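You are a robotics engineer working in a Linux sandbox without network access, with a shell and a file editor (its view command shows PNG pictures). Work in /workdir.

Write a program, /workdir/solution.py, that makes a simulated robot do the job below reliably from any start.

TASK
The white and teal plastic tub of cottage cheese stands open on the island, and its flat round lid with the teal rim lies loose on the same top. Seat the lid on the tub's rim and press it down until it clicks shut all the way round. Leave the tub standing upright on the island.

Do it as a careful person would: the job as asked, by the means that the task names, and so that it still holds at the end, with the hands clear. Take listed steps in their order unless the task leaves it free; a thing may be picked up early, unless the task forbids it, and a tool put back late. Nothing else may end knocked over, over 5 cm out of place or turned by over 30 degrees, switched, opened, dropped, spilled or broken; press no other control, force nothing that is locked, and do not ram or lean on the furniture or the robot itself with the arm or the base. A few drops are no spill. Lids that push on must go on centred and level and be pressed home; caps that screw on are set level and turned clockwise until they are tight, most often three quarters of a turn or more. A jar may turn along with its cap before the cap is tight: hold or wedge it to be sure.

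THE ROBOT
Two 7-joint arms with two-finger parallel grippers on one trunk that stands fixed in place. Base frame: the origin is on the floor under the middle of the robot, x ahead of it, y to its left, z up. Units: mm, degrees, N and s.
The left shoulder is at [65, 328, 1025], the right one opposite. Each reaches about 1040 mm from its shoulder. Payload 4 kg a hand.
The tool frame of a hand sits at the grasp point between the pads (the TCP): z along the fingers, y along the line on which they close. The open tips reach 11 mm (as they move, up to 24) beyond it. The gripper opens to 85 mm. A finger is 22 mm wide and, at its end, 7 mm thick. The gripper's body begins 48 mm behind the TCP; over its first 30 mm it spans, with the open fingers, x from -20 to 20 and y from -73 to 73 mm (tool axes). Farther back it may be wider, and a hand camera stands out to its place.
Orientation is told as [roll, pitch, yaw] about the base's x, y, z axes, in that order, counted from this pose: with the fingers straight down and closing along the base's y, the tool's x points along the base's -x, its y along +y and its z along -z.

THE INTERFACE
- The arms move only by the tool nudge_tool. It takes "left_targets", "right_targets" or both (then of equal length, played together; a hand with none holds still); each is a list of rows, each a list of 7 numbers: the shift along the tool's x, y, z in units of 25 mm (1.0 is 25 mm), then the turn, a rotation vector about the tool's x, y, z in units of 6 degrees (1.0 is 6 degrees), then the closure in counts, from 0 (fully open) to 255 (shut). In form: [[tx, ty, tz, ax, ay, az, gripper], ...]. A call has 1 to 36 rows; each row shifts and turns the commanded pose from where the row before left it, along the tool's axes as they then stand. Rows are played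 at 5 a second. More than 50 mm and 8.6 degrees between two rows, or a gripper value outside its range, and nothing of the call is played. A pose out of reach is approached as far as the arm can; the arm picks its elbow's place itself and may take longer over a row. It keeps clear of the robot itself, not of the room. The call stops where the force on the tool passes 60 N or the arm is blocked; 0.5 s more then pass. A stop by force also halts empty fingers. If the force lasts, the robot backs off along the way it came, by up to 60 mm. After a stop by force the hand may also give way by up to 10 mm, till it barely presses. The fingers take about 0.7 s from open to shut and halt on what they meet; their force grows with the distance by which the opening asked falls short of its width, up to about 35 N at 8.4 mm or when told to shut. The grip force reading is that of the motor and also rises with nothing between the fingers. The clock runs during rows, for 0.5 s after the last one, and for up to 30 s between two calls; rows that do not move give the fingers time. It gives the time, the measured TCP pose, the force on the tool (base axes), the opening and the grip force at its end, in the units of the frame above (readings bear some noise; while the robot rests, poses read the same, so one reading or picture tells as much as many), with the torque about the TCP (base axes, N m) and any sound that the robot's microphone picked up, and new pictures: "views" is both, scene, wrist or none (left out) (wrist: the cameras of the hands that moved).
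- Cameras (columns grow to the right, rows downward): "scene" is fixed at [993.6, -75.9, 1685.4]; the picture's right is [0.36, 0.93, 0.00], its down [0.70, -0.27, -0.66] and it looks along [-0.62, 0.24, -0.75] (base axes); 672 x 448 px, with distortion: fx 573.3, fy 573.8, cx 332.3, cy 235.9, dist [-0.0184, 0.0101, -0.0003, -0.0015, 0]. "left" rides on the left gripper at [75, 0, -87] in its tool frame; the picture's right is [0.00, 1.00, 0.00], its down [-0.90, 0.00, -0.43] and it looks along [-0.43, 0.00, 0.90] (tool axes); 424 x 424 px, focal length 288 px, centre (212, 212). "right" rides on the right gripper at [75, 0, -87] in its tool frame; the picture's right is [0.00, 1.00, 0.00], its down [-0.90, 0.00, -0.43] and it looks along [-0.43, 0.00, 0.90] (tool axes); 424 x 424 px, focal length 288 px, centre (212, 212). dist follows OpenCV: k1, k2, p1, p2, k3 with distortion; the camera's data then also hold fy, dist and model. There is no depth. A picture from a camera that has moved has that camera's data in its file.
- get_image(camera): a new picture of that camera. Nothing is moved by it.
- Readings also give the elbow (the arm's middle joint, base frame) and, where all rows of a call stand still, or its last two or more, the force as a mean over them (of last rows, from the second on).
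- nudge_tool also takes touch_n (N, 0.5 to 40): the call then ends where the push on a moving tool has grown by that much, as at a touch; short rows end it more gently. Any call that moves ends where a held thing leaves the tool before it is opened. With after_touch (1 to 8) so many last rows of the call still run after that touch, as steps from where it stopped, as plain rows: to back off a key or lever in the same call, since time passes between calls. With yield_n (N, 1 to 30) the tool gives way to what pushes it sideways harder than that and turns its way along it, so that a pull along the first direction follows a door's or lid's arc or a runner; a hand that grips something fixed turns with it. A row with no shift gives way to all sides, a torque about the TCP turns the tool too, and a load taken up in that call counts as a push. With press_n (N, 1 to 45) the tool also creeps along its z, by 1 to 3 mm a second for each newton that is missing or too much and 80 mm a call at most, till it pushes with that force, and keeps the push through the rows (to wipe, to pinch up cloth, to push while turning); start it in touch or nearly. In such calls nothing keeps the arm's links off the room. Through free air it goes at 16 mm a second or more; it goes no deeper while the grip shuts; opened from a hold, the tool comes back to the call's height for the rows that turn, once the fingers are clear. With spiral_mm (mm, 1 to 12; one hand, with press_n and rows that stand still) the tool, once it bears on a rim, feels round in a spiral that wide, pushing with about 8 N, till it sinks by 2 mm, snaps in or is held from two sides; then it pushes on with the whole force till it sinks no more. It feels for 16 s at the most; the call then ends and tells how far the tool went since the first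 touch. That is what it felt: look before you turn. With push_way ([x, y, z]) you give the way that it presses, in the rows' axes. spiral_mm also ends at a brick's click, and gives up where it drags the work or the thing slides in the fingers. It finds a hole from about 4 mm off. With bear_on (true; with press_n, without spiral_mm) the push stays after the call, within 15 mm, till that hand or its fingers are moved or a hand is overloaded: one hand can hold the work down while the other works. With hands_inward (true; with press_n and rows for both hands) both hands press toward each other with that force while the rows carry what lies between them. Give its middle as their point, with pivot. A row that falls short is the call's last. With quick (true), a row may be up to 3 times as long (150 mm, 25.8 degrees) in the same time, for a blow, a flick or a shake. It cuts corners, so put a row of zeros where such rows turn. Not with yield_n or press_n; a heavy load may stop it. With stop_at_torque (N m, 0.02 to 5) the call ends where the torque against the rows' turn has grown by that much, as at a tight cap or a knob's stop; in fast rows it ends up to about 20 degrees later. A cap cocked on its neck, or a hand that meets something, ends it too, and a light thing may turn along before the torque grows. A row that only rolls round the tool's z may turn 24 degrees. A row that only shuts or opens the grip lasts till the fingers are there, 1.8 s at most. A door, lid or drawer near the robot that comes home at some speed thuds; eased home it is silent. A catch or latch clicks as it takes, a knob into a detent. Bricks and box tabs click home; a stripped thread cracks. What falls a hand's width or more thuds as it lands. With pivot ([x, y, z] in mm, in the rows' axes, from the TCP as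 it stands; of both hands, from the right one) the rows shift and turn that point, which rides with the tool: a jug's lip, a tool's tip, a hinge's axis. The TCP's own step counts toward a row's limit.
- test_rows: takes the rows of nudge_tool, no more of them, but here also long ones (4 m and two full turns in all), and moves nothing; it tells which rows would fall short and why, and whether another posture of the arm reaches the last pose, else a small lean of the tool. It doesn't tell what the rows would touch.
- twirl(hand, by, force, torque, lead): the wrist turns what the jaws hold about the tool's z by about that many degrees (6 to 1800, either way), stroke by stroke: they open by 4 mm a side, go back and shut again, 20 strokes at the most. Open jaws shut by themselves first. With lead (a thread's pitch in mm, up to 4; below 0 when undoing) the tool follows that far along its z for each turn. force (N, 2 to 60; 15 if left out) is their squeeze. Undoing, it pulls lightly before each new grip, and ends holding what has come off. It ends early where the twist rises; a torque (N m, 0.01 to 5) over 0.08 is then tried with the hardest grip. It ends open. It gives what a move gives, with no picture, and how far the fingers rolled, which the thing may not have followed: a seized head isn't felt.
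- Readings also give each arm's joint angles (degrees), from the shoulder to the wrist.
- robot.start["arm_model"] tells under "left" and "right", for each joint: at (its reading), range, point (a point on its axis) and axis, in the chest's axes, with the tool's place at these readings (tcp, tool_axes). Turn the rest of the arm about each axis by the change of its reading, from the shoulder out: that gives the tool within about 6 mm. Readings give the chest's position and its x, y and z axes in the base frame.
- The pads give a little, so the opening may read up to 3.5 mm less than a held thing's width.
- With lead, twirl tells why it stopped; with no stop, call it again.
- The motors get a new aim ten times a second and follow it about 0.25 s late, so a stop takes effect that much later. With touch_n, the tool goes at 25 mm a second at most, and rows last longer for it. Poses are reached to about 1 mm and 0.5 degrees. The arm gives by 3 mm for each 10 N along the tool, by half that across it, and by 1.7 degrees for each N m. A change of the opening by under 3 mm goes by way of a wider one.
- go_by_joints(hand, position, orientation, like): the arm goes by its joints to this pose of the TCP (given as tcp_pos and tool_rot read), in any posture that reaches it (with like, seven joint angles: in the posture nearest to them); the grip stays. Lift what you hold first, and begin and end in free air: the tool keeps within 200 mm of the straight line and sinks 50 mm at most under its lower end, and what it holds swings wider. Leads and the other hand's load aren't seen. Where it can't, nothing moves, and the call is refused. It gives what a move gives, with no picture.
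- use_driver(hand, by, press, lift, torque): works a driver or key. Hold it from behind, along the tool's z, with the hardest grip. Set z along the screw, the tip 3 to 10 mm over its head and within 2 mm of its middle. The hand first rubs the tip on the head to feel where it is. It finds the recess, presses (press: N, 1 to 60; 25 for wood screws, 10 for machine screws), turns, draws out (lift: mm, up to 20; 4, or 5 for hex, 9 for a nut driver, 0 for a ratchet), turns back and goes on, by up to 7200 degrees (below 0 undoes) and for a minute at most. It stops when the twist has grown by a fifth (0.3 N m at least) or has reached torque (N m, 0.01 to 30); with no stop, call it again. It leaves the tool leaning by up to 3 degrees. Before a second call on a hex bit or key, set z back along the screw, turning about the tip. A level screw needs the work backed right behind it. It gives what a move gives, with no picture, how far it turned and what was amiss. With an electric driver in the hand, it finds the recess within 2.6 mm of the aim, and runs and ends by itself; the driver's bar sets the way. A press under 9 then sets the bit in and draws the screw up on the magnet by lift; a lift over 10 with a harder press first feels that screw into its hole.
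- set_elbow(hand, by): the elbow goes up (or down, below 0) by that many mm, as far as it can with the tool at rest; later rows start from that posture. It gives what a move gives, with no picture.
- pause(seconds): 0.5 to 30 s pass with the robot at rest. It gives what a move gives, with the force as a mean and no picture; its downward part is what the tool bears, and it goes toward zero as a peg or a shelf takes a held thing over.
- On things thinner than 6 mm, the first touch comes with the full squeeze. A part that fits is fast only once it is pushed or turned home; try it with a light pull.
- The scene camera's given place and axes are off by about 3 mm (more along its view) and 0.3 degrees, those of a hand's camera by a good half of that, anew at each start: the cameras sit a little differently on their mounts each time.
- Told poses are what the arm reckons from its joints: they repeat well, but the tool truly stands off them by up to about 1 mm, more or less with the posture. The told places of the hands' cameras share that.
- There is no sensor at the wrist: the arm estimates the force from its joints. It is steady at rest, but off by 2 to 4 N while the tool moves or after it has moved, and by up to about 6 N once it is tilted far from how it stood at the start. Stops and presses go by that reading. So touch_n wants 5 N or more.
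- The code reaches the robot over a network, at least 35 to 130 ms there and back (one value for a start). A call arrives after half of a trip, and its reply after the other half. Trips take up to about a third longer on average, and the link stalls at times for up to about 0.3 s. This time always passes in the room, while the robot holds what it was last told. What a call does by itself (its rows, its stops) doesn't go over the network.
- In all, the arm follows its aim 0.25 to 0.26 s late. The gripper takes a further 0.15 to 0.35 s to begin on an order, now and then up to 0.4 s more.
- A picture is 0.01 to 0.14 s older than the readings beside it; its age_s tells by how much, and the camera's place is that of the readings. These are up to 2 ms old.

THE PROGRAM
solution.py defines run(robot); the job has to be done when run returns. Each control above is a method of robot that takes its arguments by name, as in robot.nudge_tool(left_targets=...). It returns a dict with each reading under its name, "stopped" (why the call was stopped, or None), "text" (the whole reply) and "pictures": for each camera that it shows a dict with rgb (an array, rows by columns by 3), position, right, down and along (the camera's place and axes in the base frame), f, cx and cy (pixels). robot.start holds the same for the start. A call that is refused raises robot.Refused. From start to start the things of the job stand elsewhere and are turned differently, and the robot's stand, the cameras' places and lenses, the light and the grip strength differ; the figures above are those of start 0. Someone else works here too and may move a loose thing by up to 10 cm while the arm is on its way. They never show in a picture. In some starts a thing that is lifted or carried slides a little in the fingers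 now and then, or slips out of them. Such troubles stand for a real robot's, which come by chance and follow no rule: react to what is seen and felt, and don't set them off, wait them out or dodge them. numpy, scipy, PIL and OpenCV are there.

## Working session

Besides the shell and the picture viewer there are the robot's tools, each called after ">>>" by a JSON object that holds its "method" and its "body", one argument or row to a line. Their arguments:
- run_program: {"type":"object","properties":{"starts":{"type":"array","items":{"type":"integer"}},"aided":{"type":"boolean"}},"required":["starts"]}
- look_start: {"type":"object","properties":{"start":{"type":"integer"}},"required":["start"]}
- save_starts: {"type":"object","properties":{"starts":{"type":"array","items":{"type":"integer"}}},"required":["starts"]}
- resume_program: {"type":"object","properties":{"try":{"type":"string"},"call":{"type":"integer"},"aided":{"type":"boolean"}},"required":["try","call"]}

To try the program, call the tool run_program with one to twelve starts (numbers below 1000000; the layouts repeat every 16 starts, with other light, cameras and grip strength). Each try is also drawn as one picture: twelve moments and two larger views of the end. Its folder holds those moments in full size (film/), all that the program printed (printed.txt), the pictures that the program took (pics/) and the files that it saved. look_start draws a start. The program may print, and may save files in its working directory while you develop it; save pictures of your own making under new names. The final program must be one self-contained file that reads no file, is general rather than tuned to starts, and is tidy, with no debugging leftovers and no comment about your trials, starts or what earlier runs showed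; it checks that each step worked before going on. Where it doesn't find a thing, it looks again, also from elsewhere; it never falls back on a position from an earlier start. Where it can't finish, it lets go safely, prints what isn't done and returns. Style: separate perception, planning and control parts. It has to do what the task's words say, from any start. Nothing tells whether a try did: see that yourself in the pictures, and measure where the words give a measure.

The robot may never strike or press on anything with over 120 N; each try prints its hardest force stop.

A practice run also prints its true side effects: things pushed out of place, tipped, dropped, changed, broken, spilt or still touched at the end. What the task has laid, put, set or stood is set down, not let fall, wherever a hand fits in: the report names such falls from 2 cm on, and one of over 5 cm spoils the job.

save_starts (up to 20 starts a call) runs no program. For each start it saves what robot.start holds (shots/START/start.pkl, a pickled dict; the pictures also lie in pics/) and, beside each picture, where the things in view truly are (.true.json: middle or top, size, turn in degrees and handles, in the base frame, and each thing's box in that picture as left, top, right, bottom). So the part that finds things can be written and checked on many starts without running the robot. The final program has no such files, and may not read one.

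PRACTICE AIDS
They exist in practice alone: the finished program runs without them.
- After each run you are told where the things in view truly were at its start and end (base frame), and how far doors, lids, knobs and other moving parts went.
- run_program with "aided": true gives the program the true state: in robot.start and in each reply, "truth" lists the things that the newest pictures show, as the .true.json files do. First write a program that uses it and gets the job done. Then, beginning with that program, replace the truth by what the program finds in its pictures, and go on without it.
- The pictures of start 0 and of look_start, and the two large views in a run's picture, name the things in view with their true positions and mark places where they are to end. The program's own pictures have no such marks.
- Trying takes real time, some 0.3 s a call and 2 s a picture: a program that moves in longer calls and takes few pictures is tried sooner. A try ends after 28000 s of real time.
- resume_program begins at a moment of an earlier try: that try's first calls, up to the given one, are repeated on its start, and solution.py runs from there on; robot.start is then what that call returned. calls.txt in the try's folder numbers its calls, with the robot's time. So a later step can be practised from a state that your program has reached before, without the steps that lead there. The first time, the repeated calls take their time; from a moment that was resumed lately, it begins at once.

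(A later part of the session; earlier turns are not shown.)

View /workdir/dev/m0.png

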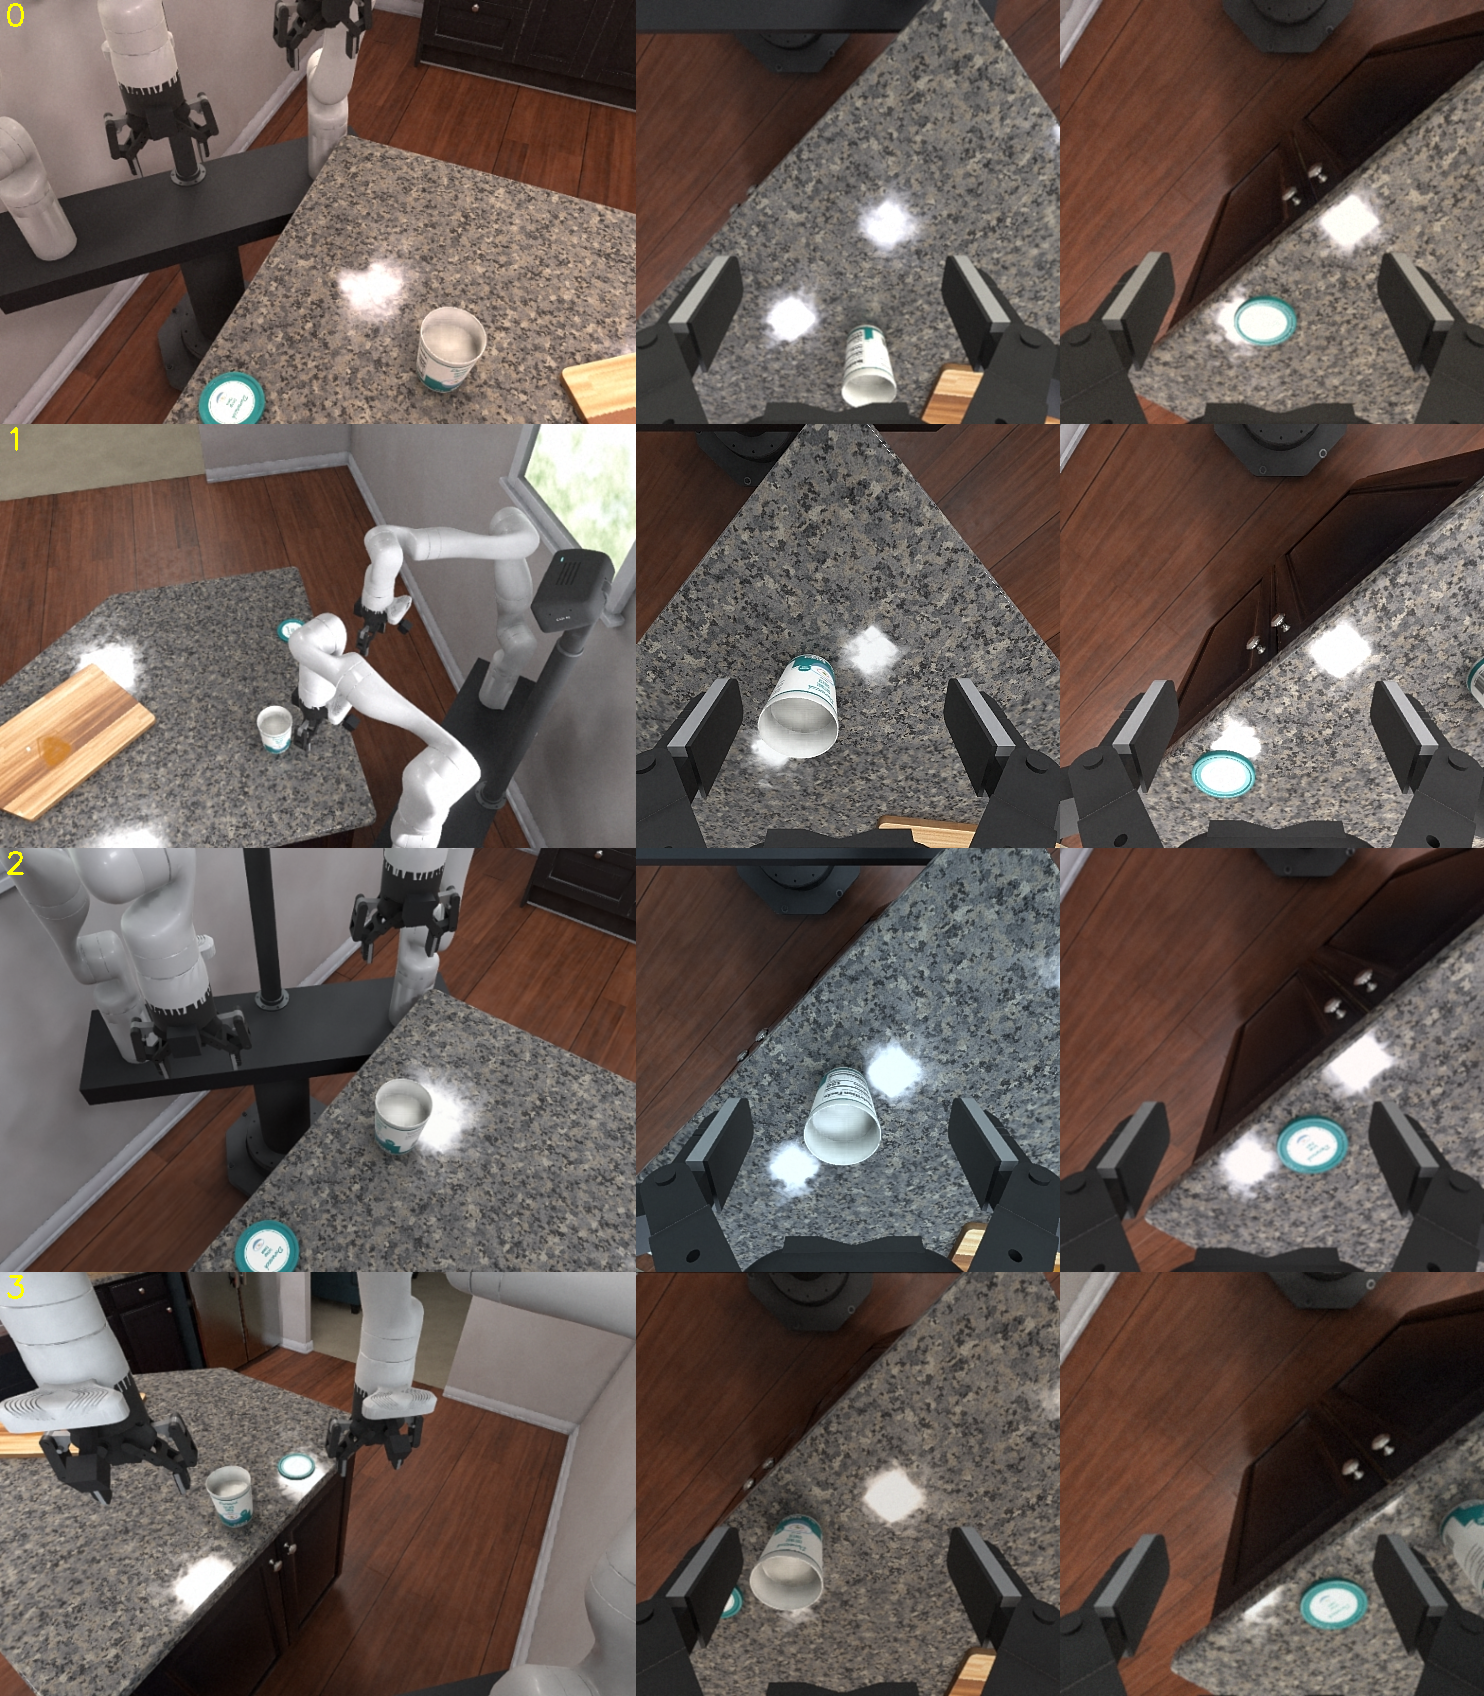

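View /workdir/dev/m1.png

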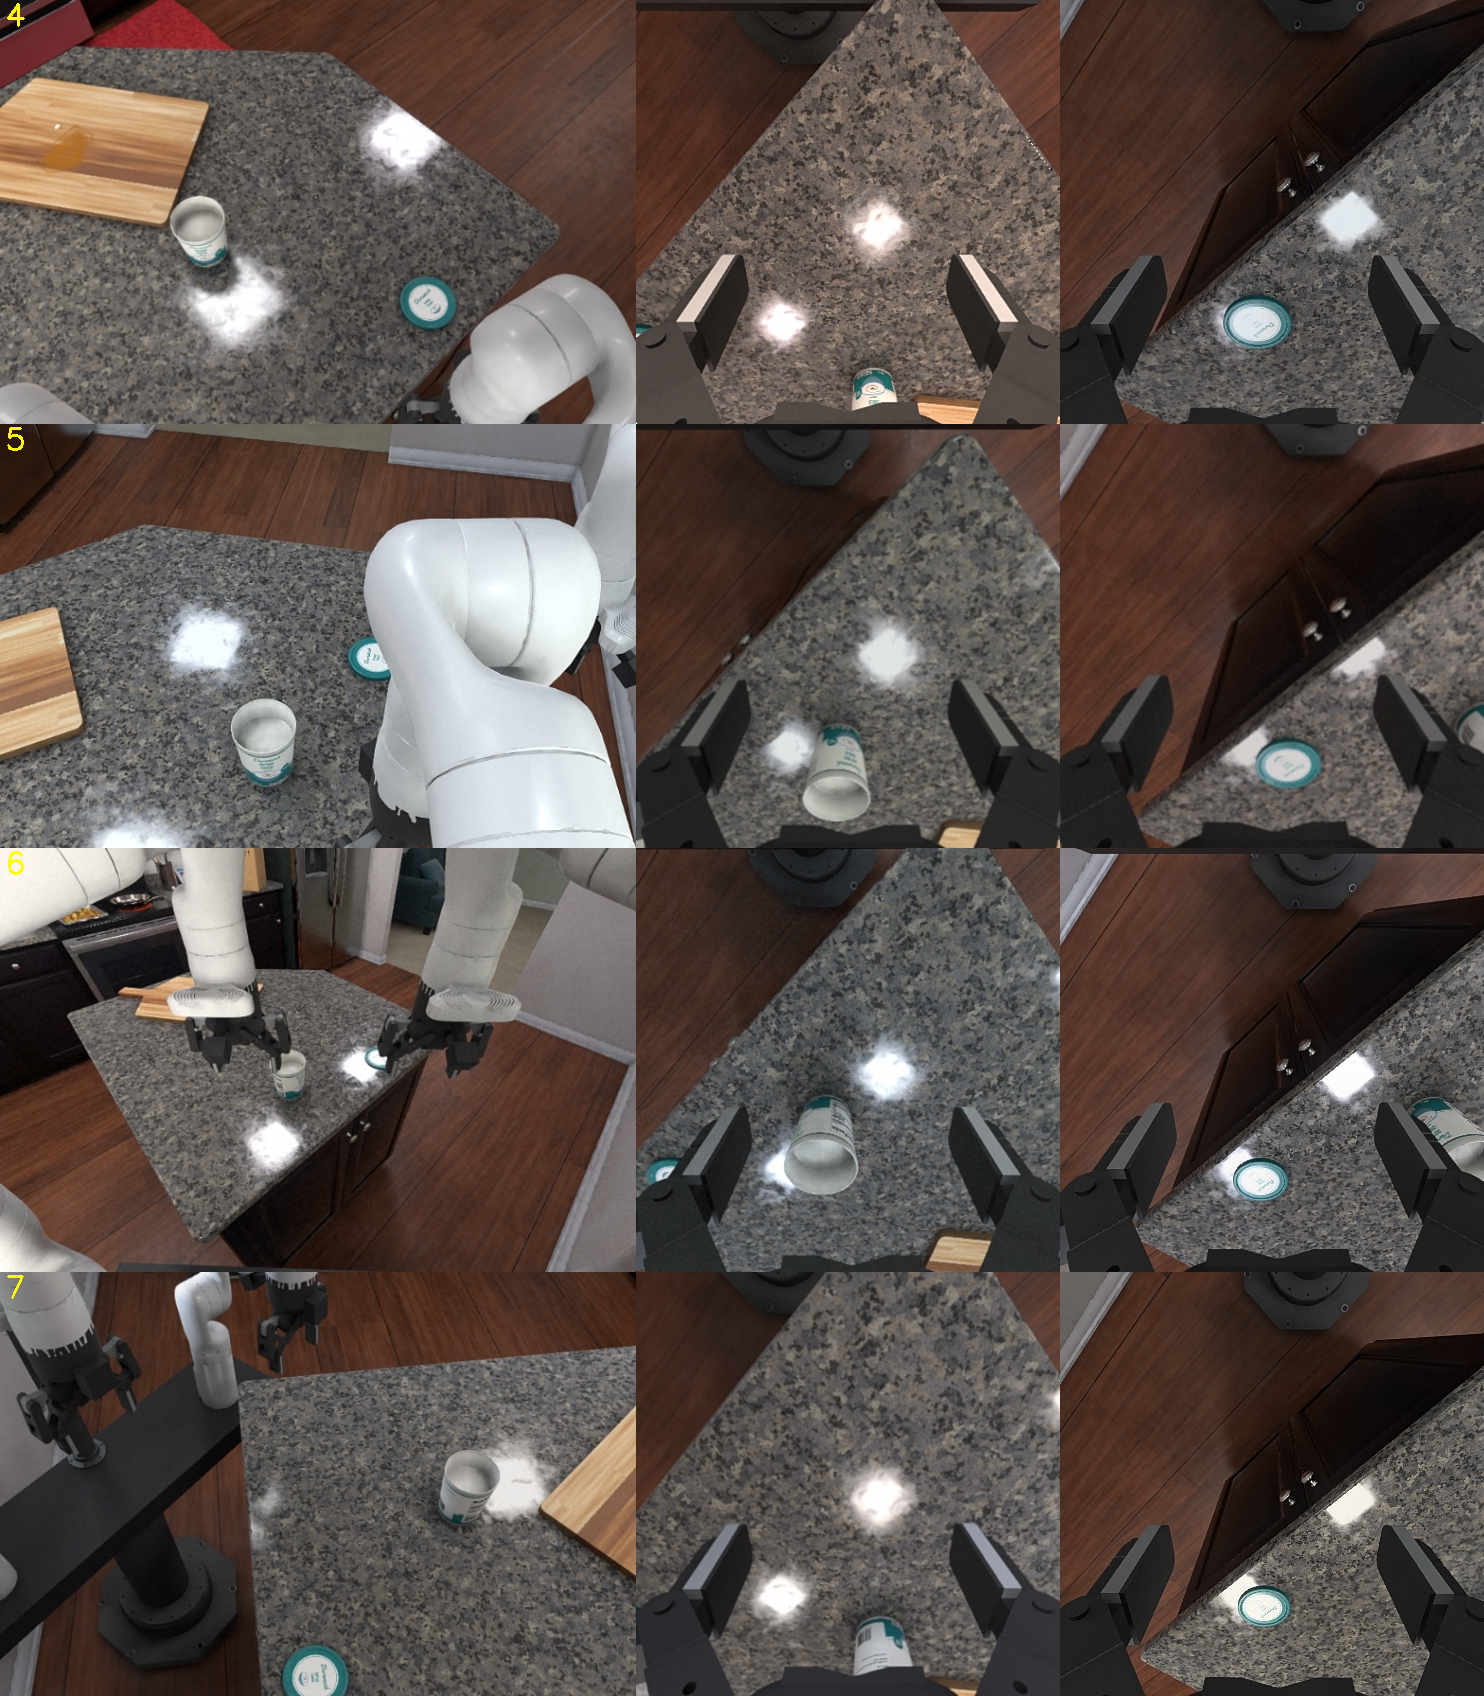

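View /workdir/dev/m2.png

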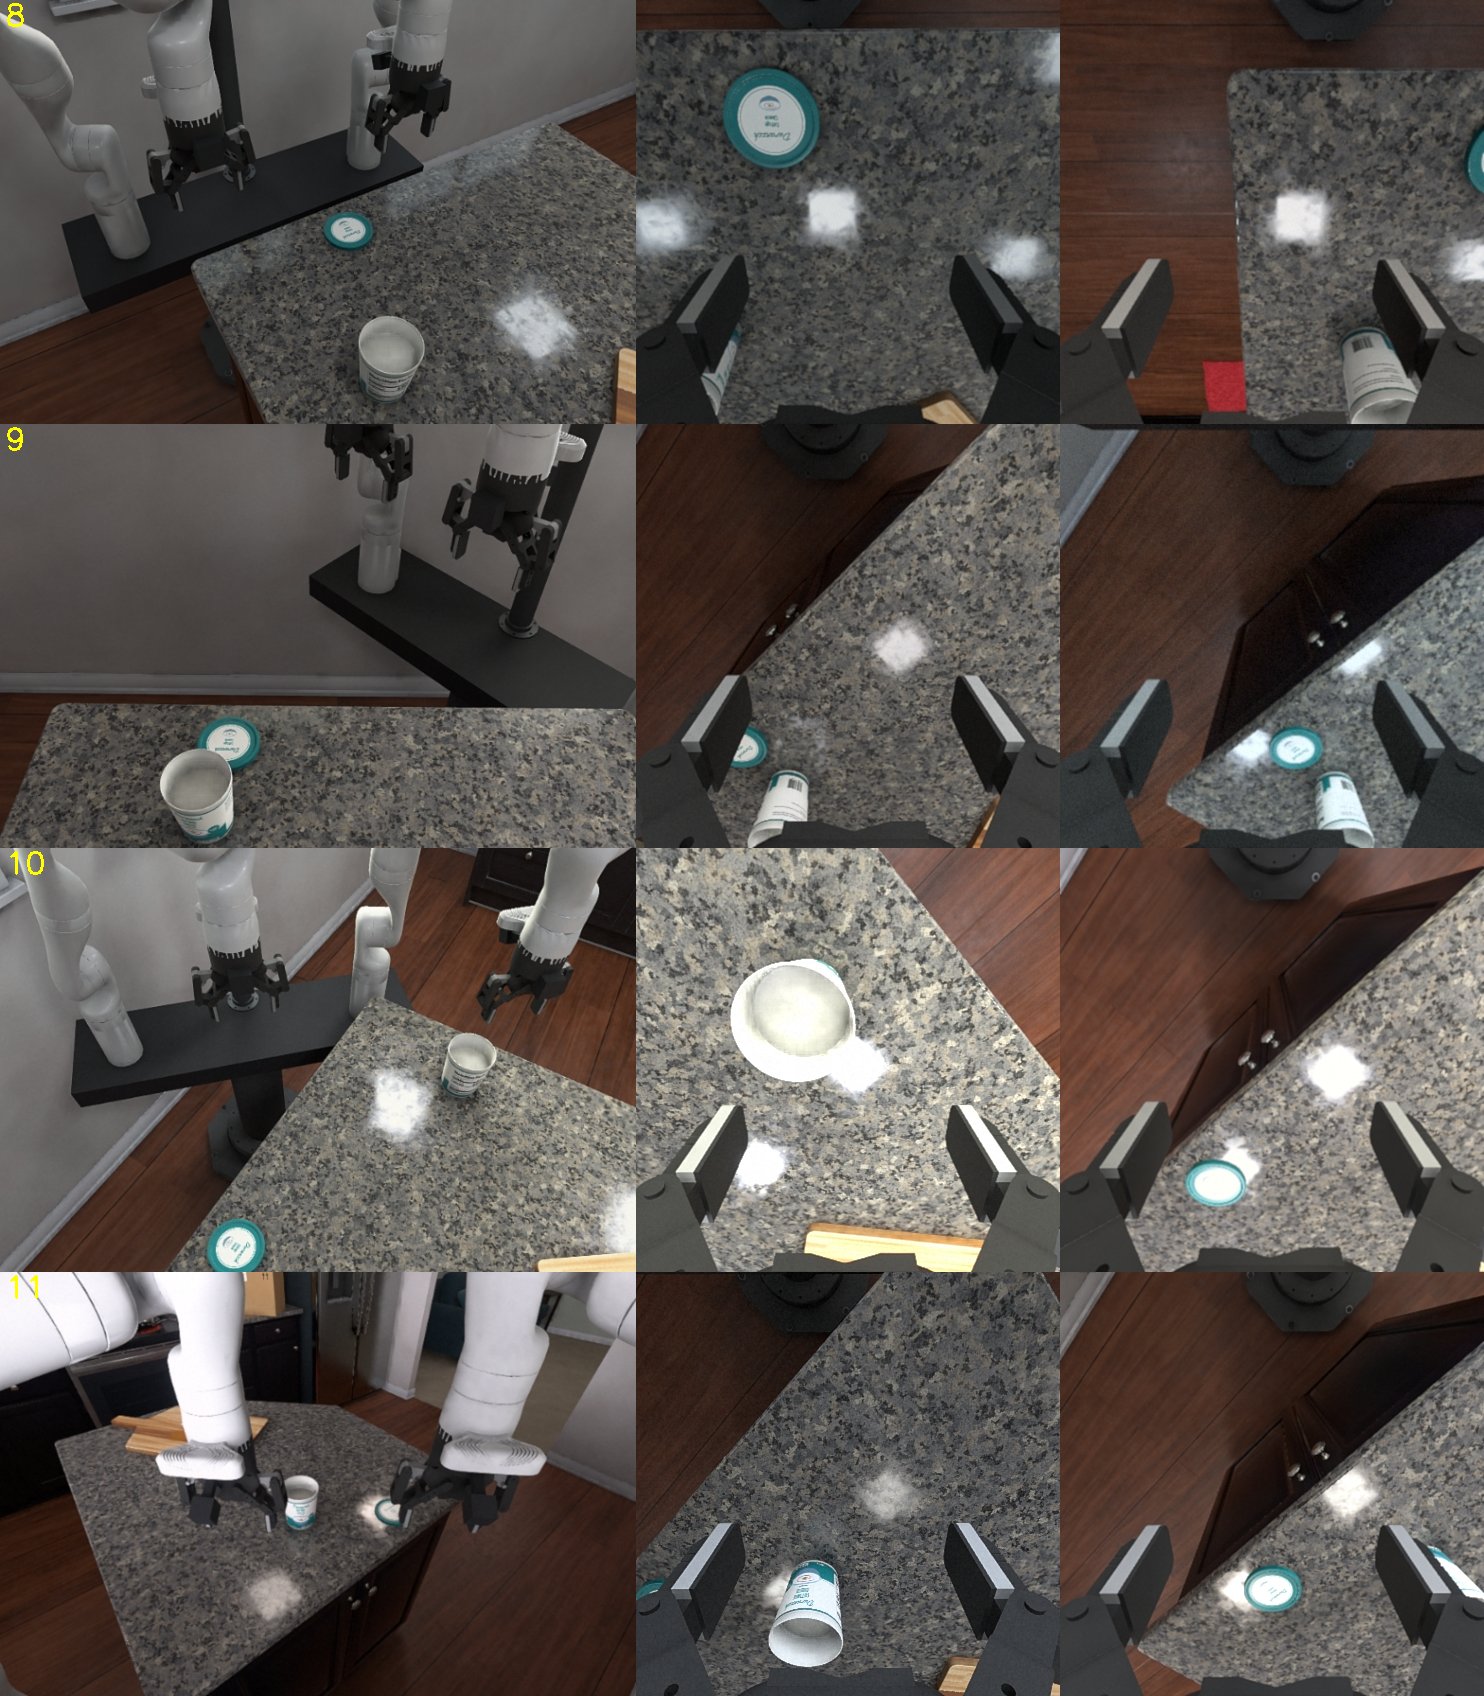

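View /workdir/dev/m3.png

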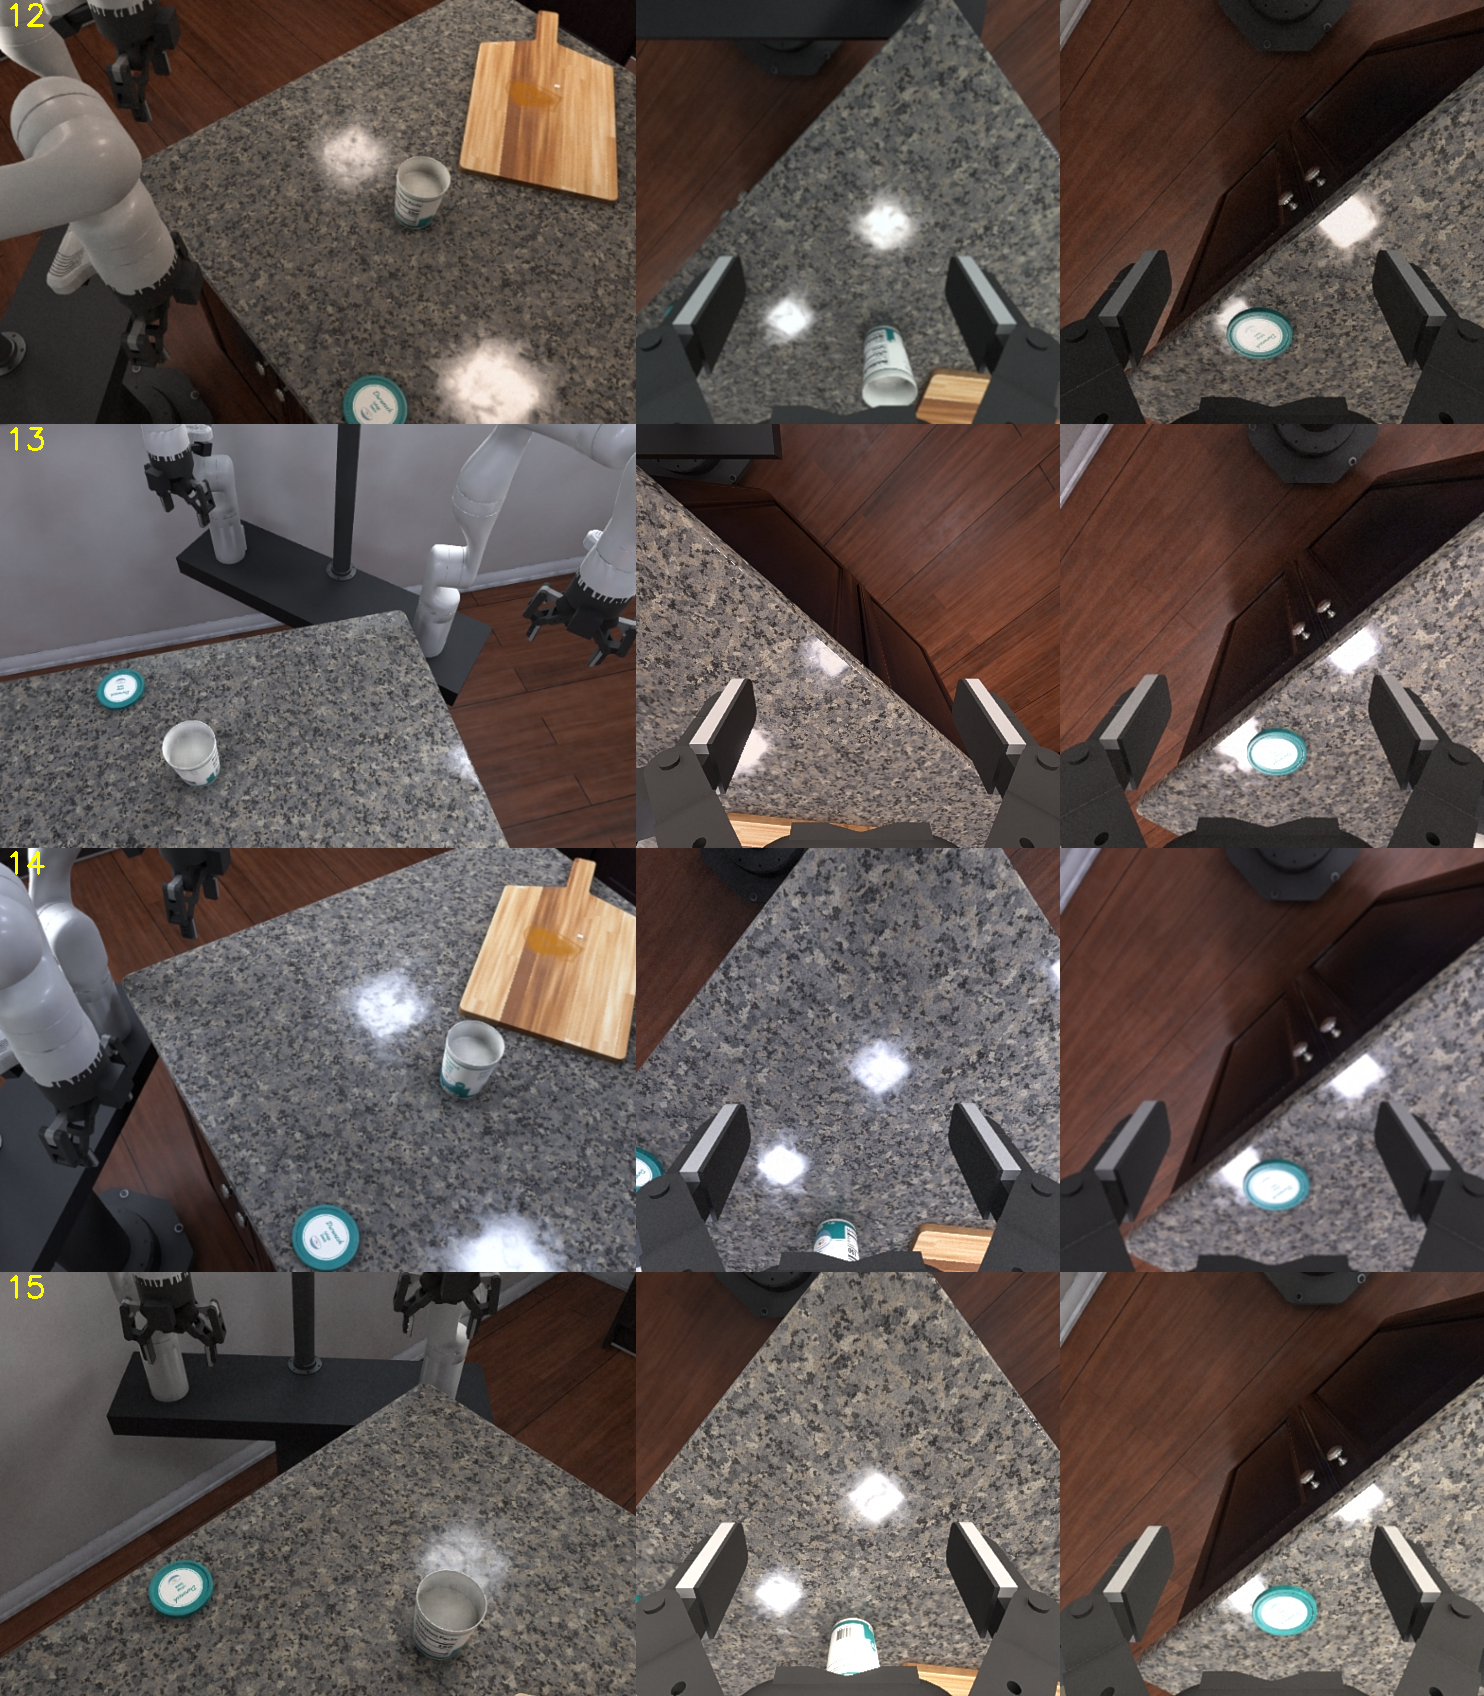

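```bash
cd /workdir; cat > dev/lib.py <<'E'
import numpy as np, cv2, pickle
from scipy.spatial.transform import Rotation as Rot
R0=np.diag([-1.,1.,-1.])
def rpy2R(r): return Rot.from_euler('xyz',r,degrees=True).as_matrix()@R0
def R2rpy(R): return Rot.from_matrix(R@R0.T).as_euler('xyz',degrees=True)
def frame(z,y):
    z=np.array(z,float);z/=np.linalg.norm(z);y=np.array(y,float);y-=z*(y@z);y/=np.linalg.norm(y)
    return np.column_stack([np.cross(y,z),y,z])
def unit(a): return np.array([np.cos(np.radians(a)),np.sin(np.radians(a)),0.])
UP=np.array([0,0,1.])
class Bot:
    def __init__(s,robot):
        s.r=robot;s.last=robot.start;s.grip={'left':0,'right':0};s.n=0
        s.st=dict(robot.start)
    def pose(s,h): return np.array(s.st[h+'_tcp_pos'],float),rpy2R(s.st[h+'_tool_rot'])
    def rows(s,p,R,p1,R1,g,step=40,ang=7.5,n=None):
        rv=Rot.from_matrix(R.T@R1).as_rotvec(degrees=True)
        if n is None: n=max(1,int(np.ceil(max(np.linalg.norm(p1-p)/step,np.linalg.norm(rv)/ang))))
        out=[];dR=Rot.from_rotvec(rv/n,degrees=True).as_matrix()
        for i in range(n):
            out.append([*(R.T@(p1-p)/n/25),*(rv/n/6),g]);R=R@dR
        return [[float(v) for v in r] for r in out]
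    def note(s,r,tag=''):
        s.last=r;s.st.update({k:v for k,v in r.items() if k not in('pictures',)})
        print('##',tag,'|',r['text'].replace('\n',' ; ') if tag.startswith('!') else s.brief(r))
        for c,p in (r.get('pictures') or {}).items():
            s.n+=1;pickle.dump({**p,'st':{k:v for k,v in s.st.items() if k not in('pictures','arm_model')}},open(f'p{s.n:03d}_{c}.pkl','wb'))
        return r
    def brief(s,r):
        keys=[k for k in r if k not in('pictures','text','truth') and 'joint' not in k and 'elbow' not in k and 'chest' not in k]
        return ' '.join(f'{k}={r[k]}' for k in keys)
    def move(s,h,p1,R1=None,g=None,step=40,ang=7.5,hold=0,tag='',**kw):
        p,R=s.pose(h);R1=R if R1 is None else R1
        if g is not None:s.grip[h]=g
        rows=s.rows(p,R,np.array(p1,float),R1,s.grip[h],step,ang)+[[0,0,0,0,0,0,s.grip[h]]]*hold
        while len(rows)>36:
            s.note(s.r.nudge_tool(**{h+'_targets':rows[:36]}),tag);rows=rows[36:]
        return s.note(s.r.nudge_tool(**{h+'_targets':rows},**kw),tag)
    def truth(s,name):
        for t in s.st.get('truth',[]):
            if t['name']==name:return t
E
cat > dev/e1.py <<'E'
def run(robot):
    b=Bot(robot)
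    print(robot.start['truth'])
    lid=np.array(b.truth('lid')['centre']);tub=np.array(b.truth('dairy tub')['centre'])
    b.move('right',[lid[0]+30,lid[1],1040],rpy2R([0,0,0]),views='wrist',tag='!a')
    b.move('right',[lid[0]+10,lid[1],960],rpy2R([0,0,0]),views='wrist',tag='a')
    n=unit(45)
    b.move('right',[*(lid-n*150)[:2],1040],frame(n-UP,np.cross(UP,n)),views='wrist',tag='b')
    # camera down, level with the top
    b.move('right',[*(lid-n*130)[:2],1000],frame(n-UP*.5,np.cross(UP,n)),views='wrist',tag='c')
    b.move('right',[*(lid-n*110)[:2],1000],frame(n-UP*.2,np.cross(UP,n)),views='wrist',tag='d')
    b.move('left',[tub[0],tub[1],1090],rpy2R([0,0,0]),views='both',tag='e')
    b.move('left',[tub[0]-110,tub[1],1090],rpy2R([0,-30,0]),views='wrist',tag='e')
    b.move('left',[tub[0]-110,tub[1],1050],rpy2R([0,-45,0]),views='wrist',tag='e')
E
cat dev/lib.py dev/e1.py > solution.py
```

```text
(no output)
```

>>> {"method": "run_program", "body": {
  "starts": [0],
  "aided": true
}}

```text
start 0: the program ran to its end; ended at 17 s after 8 calls; force stops 0; side effects: none; picture: runs/002_start0/film.png
truly, at the start (base frame, mm): dairy tub middle [709.0, 247.0, 969.0], turned 84.0 degrees; lid middle [643.0, -64.0, 919.0], turned -45.0 degrees
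truly, at the end (base frame, mm): dairy tub middle [709.0, 247.0, 969.0], turned 84.0 degrees; lid middle [643.0, -64.0, 919.0], turned -45.0 degrees
 b | stopped=None t=7.1 left_tcp_pos=[312.0, 211.3, 1238.7] left_tool_rot=[-0.1, 0.0, 0.1] left_wrist_force=[-1.2, -1.9, -1.1] left_ft_torque=[0.21, -0.25, -0.1] left_finger_gap=85.1 left_grip_force=0.0 right_tcp_pos=[537.3, -170.4, 1041.0] right_tool_rot=[0.2, -44.9, 44.6] right_wrist_force=[2.2, 1.5, -0.6] right_ft_torque=[-0.05, 0.43, -0.08] right_finger_gap=85.1 right_grip_force=0.0
## c | stopped=None t=8.8 left_tcp_pos=[312.0, 211.4, 1238.7] left_tool_rot=[0.0, 0.0, 0.1] left_wrist_force=[-1.2, -1.1, -1.8] left_ft_torque=[0.13, -0.12, -0.16] left_finger_gap=85.1 left_grip_force=0.0 right_tcp_pos=[550.5, -154.9, 1000.1] right_tool_rot=[0.1, -63.3, 45.3] right_wrist_force=[1.9, 0.5, -0.9] right_ft_torque=[0.16, 0.17, 0.13] right_finger_gap=85.1 right_grip_force=0.1
## d | stopped=None t=10.2 left_tcp_pos=[312.0, 211.3, 1238.7] left_tool_rot=[0.0, 0.0, 0.1] left_wrist_force=[-0.1, 0.1, -0.5] left_ft_torque=[-0.07, 0.1, -0.22] left_finger_gap=85.1 left_grip_force=0.1 right_tcp_pos=[566.2, -142.3, 999.7] right_tool_rot=[-0.3, -78.7, 45.2] right_wrist_force=[2.2, 1.9, -0.9] right_ft_torque=[0.11, 0.13, -0.05] right_finger_gap=85.1 right_grip_force=0.1
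## e | stopped=None t=14.2 left_tcp_pos=[662.5, 243.1, 1106.8] left_tool_rot=[-0.2, -0.3, 0.0] left_wrist_force=[0.1, -1.3, -2.8] left_ft_torque=[0.25, -0.05, -0.13] left_finger_gap=85.1 left_grip_force=0.1 left hand out of reach, approached as far as the arm can=row 10 (row 10: joint 1, 6 at its end (1 is at the shoulder); short by 10.0 mm and 0.0 degrees) right_tcp_pos=[566.0, -142.0, 999.7] right_tool_rot=[0.0, -78.7, 44.9] right_wrist_force=[2.2, 1.7, -0.3] right_ft_torque=[-0.02, 0.09, -0.1] right_finger_gap=85.1 right_grip_force=0.0
## e | stopped=None t=16.0 left_tcp_pos=[599.4, 248.0, 1090.2] left_tool_rot=[0.2, -29.9, 0.3] left_wrist_force=[1.1, -0.6, -0.7] left_ft_torque=[0.03, -0.01, -0.3] left_finger_gap=85.1 left_grip_force=0.1 right_tcp_pos=[566.0, -142.0, 999.7] right_tool_rot=[0.0, -78.7, 44.9] right_wrist_force=[2.8, 2.1, -0.8] right_ft_torque=[0.04, 0.22, -0.01] right_finger_gap=85.1 right_grip_force=0.1
## e | stopped=None t=17.2 left_tcp_pos=[598.8, 245.9, 1049.8] left_tool_rot=[-0.1, -45.0, -0.2] left_wrist_force=[1.3, 0.1, -2.7] left_ft_torque=[0.01, -0.17, -0.16] left_finger_gap=85.1 left_grip_force=0.0 right_tcp_pos=[565.9, -142.0, 999.6] right_tool_rot=[0.0, -78.7, 44.9] right_wrist_force=[2.4, 1.9, -0.2] right_ft_torque=[-0.05, 0.22, -0.09] right_finger_gap=85.1 right_grip_force=0.1
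```

```bash
cd /workdir; ls -R runs/002_start0 | head -60; head -c 2500 runs/002_start0/printed.txt; cat runs/002_start0/calls.txt; cat > dev/show.py <<'E'
import sys,glob,cv2,numpy as np
# show.py out cols scale files...
out,cols,sc=sys.argv[1],int(sys.argv[2]),float(sys.argv[3])
ims=[]
for f in sys.argv[4:]:
    im=cv2.imread(f);im=cv2.resize(im,None,fx=sc,fy=sc,interpolation=cv2.INTER_CUBIC if sc>1 else cv2.INTER_AREA)
    cv2.putText(im,'/'.join(f.split('/')[-3:][::2]),(4,14),0,.45,(0,255,255),1);ims.append(im)
H=max(i.shape[0] for i in ims);W=max(i.shape[1] for i in ims)
ims=[np.pad(i,((0,H-i.shape[0]),(0,W-i.shape[1]),(0,0))) for i in ims]
while len(ims)%cols: ims.append(ims[0]*0)
cv2.imwrite(out,np.vstack([np.hstack(ims[i:i+cols]) for i in range(0,len(ims),cols)]))
E
python3 dev/show.py dev/v.png 3 1.25 $(ls runs/002_start0/pics/*.png | grep -v scene | grep -v 000_)
```

```text
runs/002_start0:
calls.txt
film
film.png
p001_right.pkl
p002_right.pkl
p003_right.pkl
p004_right.pkl
p005_right.pkl
p006_scene.pkl
p007_left.pkl
p008_left.pkl
p009_left.pkl
pics
printed.txt
solution.py

runs/002_start0/film:
00_0s.png
01_0s.png
02_7s.png
03_7s.png
04_7s.png
05_7s.png
06_14s.png
07_14s.png
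08_14s.png
09_14s.png
10_17s.png
11_17s.png

runs/002_start0/pics:
000_left.json
000_left.png
000_right.json
000_right.png
000_scene.json
000_scene.png
001_right.json
001_right.png
002_right.json
002_right.png
003_right.json
003_right.png
005_right.json
005_right.png
006_right.json
006_right.png
007_left.json
007_left.png
007_scene.json
007_scene.png
008_left.json
008_left.png
009_left.json
009_left.png
[{'name': 'dairy tub', 'centre': [709.0, 247.0, 969.0], 'size': [90.0, 90.0, 109.0], 'yaw': 84.0, 'tilt': 0, 'foot_top_z': [914.0, 1023.0]}, {'name': 'lid', 'centre': [643.0, -64.0, 919.0], 'size': [98.0, 98.0, 10.0], 'yaw': -45.0, 'tilt': 0, 'foot_top_z': [914.0, 923.0]}]
## !a | t: 2.7 ; left_tcp_pos: [312.0, 211.4, 1238.7] ; left_tool_rot: [0.0, 0.0, 0.1] ; left_wrist_force: [-0.5, 0.2, -0.1] ; left_ft_torque: [-0.01, -0.17, -0.15] ; left_finger_gap: 85.1 ; left_grip_force: 0.1 ; left_joint angles: [107.3, -12.4, 62.9, 74.8, 11.8, 110.5, 139.1] ; left_elbow: [94.1, 408.0, 1436.9] ; right_tcp_pos: [660.2, -63.4, 1044.6] ; right_tool_rot: [0.0, -0.1, 0.0] ; right_wrist_force: [1.5, 0.0, 0.5] ; right_ft_torque: [0.01, 0.31, -0.08] ; right_finger_gap: 85.1 ; right_grip_force: 0.1 ; right_joint angles: [23.8, 61.1, -0.1, 5.2, 0.2, 113.6, 156.2] ; right_elbow: [399.0, -186.1, 1228.0] ; right hand out of reach, approached as far as the arm can: row 9 (row 9: joint 4 at its end (1 is at the shoulder); short by 14.0 mm and 0.0 degrees) ; right joints allow a turn about the tool's z of: [330.0, -20.0] ; chest position: [0.0, -0.3, 1025.0] ; chest axes: [[1.0, 0.0, 0.0], [0.0, 1.0, 0.0], [0.0, 0.0, 1.0]]
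## a | stopped=None t=4.2 left_tcp_pos=[312.0, 211.3, 1238.7] left_tool_rot=[0.0, 0.0, 0.1] left_wrist_force=[-0.8, -0.3, -0.3] left_ft_torque=[0.11, -0.24, -0.09] left_finger_gap=85.1 left_grip_force=0.1 right_tcp_pos=[653.0, -64.2, 959.8] right_tool_rot=[0.0, -0.1, 0.0] right_wrist_force=[1.5, -0.5, 1.2] right_ft_torque=[0.09, 0.24, 0.05] right_finger_gap=85.1 right_grip_force=0.1
## b | stopped=None t=7.1 left_tcp_pos=[312.0, 211.3, 1238.7] left_tool_rot=[-0.1, 0.0, 0.1] left_wrist_force=[-1.2, -1.9, -1.1] left_ft_torque=[0.21, -0.25, -0.1] left_finger_gap=85.1 left_grip_force=0.0 right_tcp_pos=[537.3, -170.4, 1041.0] right_tool_rot=[0.2, -44.9, 44.6] right_wrist_force=[2.2, 1.5, -0.6] right_ft_torque=[-0.05, 0.43, -0.08] right_finger_gap=85.1 right_grip_force=0.0
## c | stopped=None t=8.8 left_tcp_pos=[312.0, 211.4, 1238.7] left_tool_rot=[0.0, 0.0, 0.1] left_wrist_force=[-1.2, -1.1, -1.8] left_ft_torque=[0.13, -0.12, -0.16] left_finger_gap=85.1 left_grip_force=0.0 right_tcp_pos=[550.5, -154.9, 1000.1] right_tool_rot=[0.1, -63.3, 45.3] right_wrist_force=[1.9, 0.5, -0.9] right_ft_torque=[0.16, 0.17, 0.13] right_finger_gap=85.1 right_grip_force=0.1
## d | stopped=None t=10.2 left_tcp_pos=[312.0, 211.3, 1238.7] left_tool_rot=[0.0, 0.0, 0.1] left_wrist_force=[-0.1,1 2.7 s nudge_tool
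2 4.2 s nudge_tool
3 7.1 s nudge_tool
4 8.8 s nudge_tool
5 10.2 s nudge_tool
6 14.2 s nudge_tool
7 16.0 s nudge_tool
8 17.2 s nudge_tool
```

View /workdir/dev/v.png

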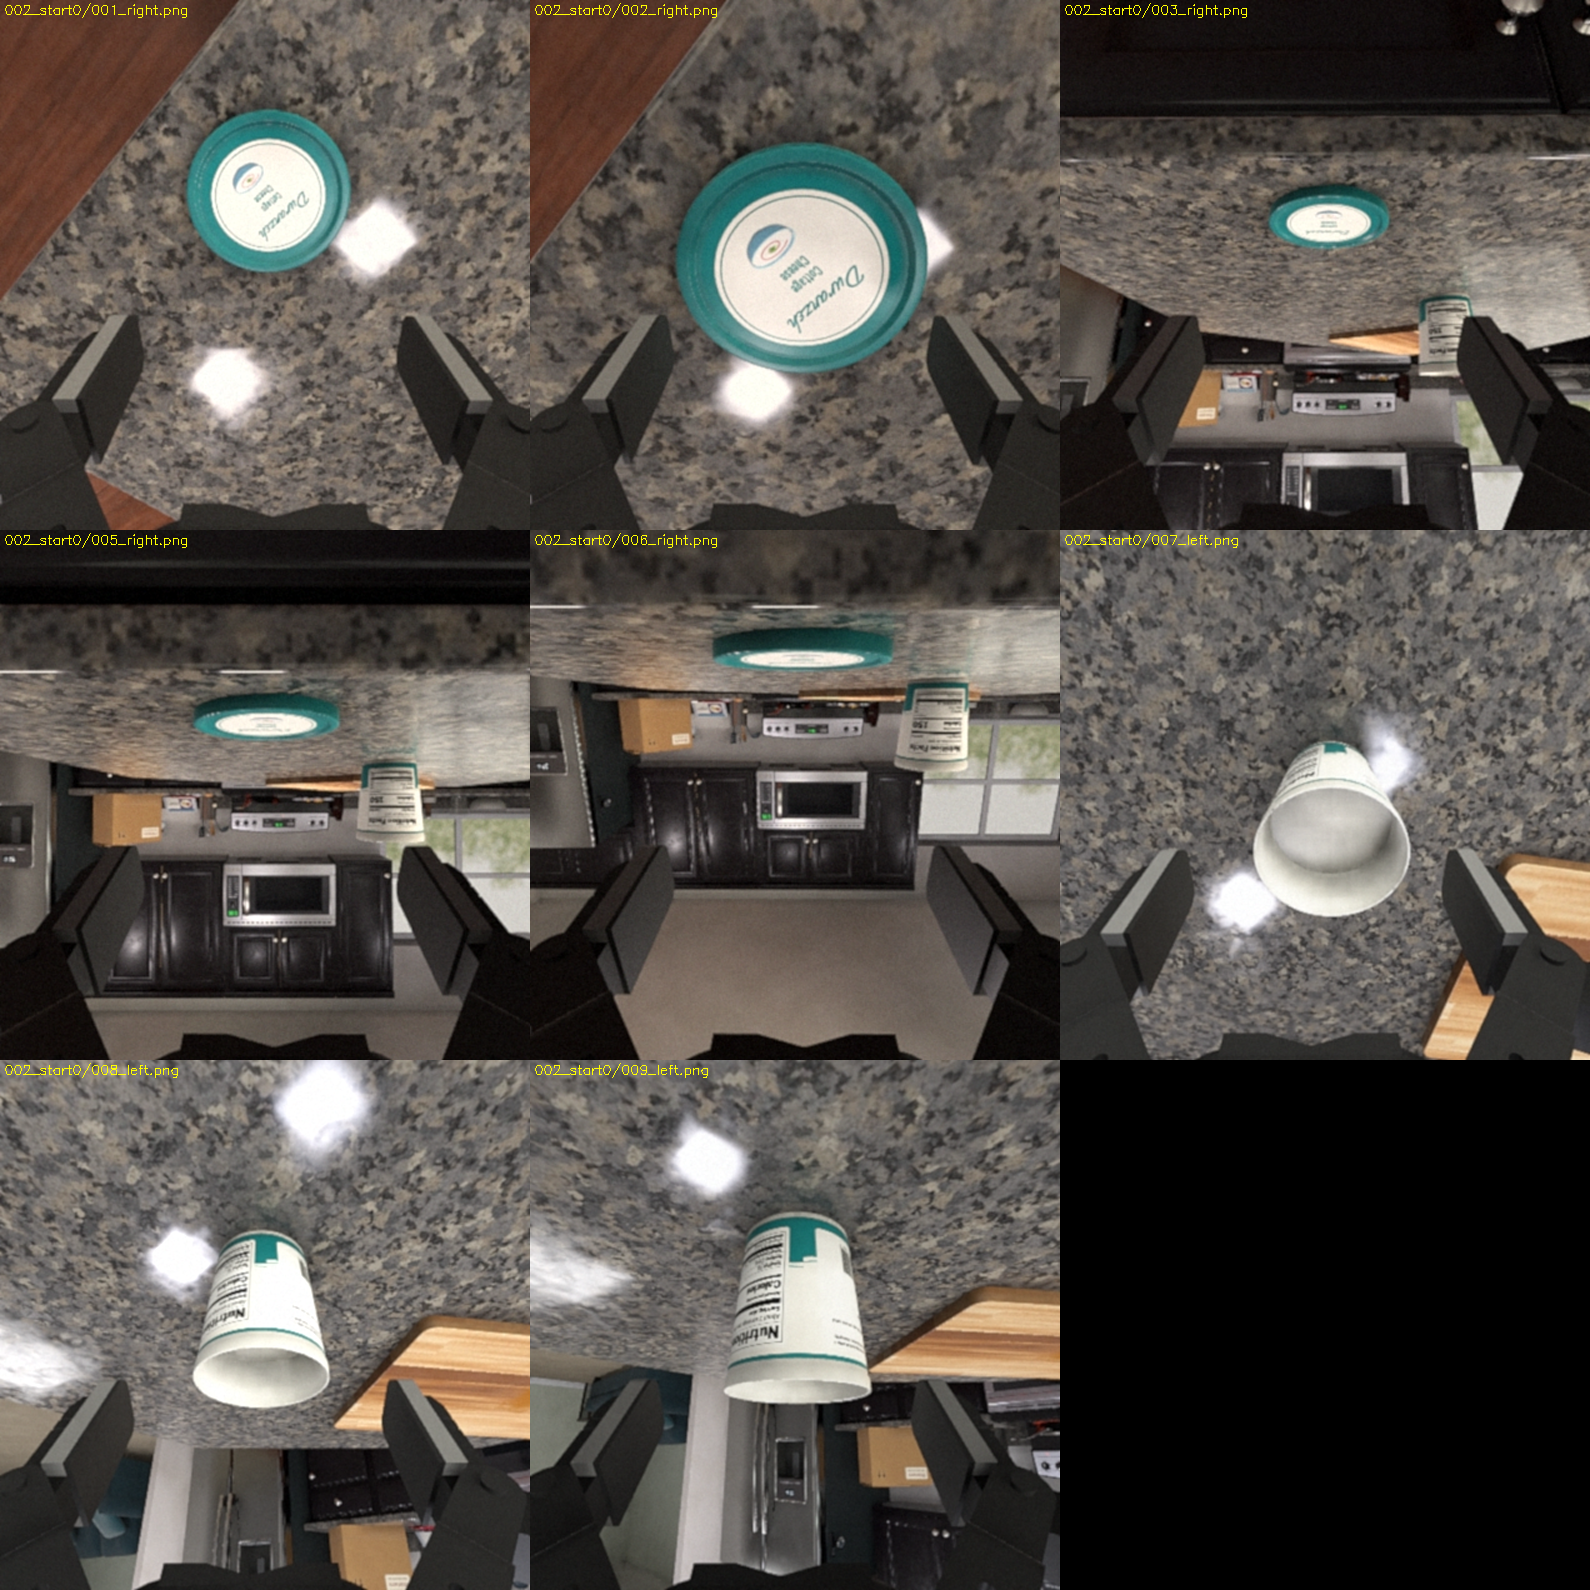

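```bash
cd /workdir; python3 -c "
import cv2,numpy as np
P='runs/002_start0/pics/'
a=cv2.imread(P+'002_right.png')[100:310,105:335];a=cv2.resize(a,None,fx=3.5,fy=3.5,interpolation=cv2.INTER_CUBIC)
b=cv2.imread(P+'005_right.png')[115:180,145:285];b=cv2.resize(b,None,fx=5,fy=5,interpolation=cv2.INTER_CUBIC)[::-1]
c=cv2.imread(P+'006_right.png')[60:125,135:300];c=cv2.resize(c,(700,276),interpolation=cv2.INTER_CUBIC)[::-1]
r=np.vstack([b,c]);r=np.pad(r,((0,a.shape[0]-r.shape[0]),(0,0),(0,0)))
im=np.hstack([a,r]);im=(255*(im/255.)**.7).astype('uint8')
cv2.imwrite('dev/v.png',im)"
```

```text
(no output)
```

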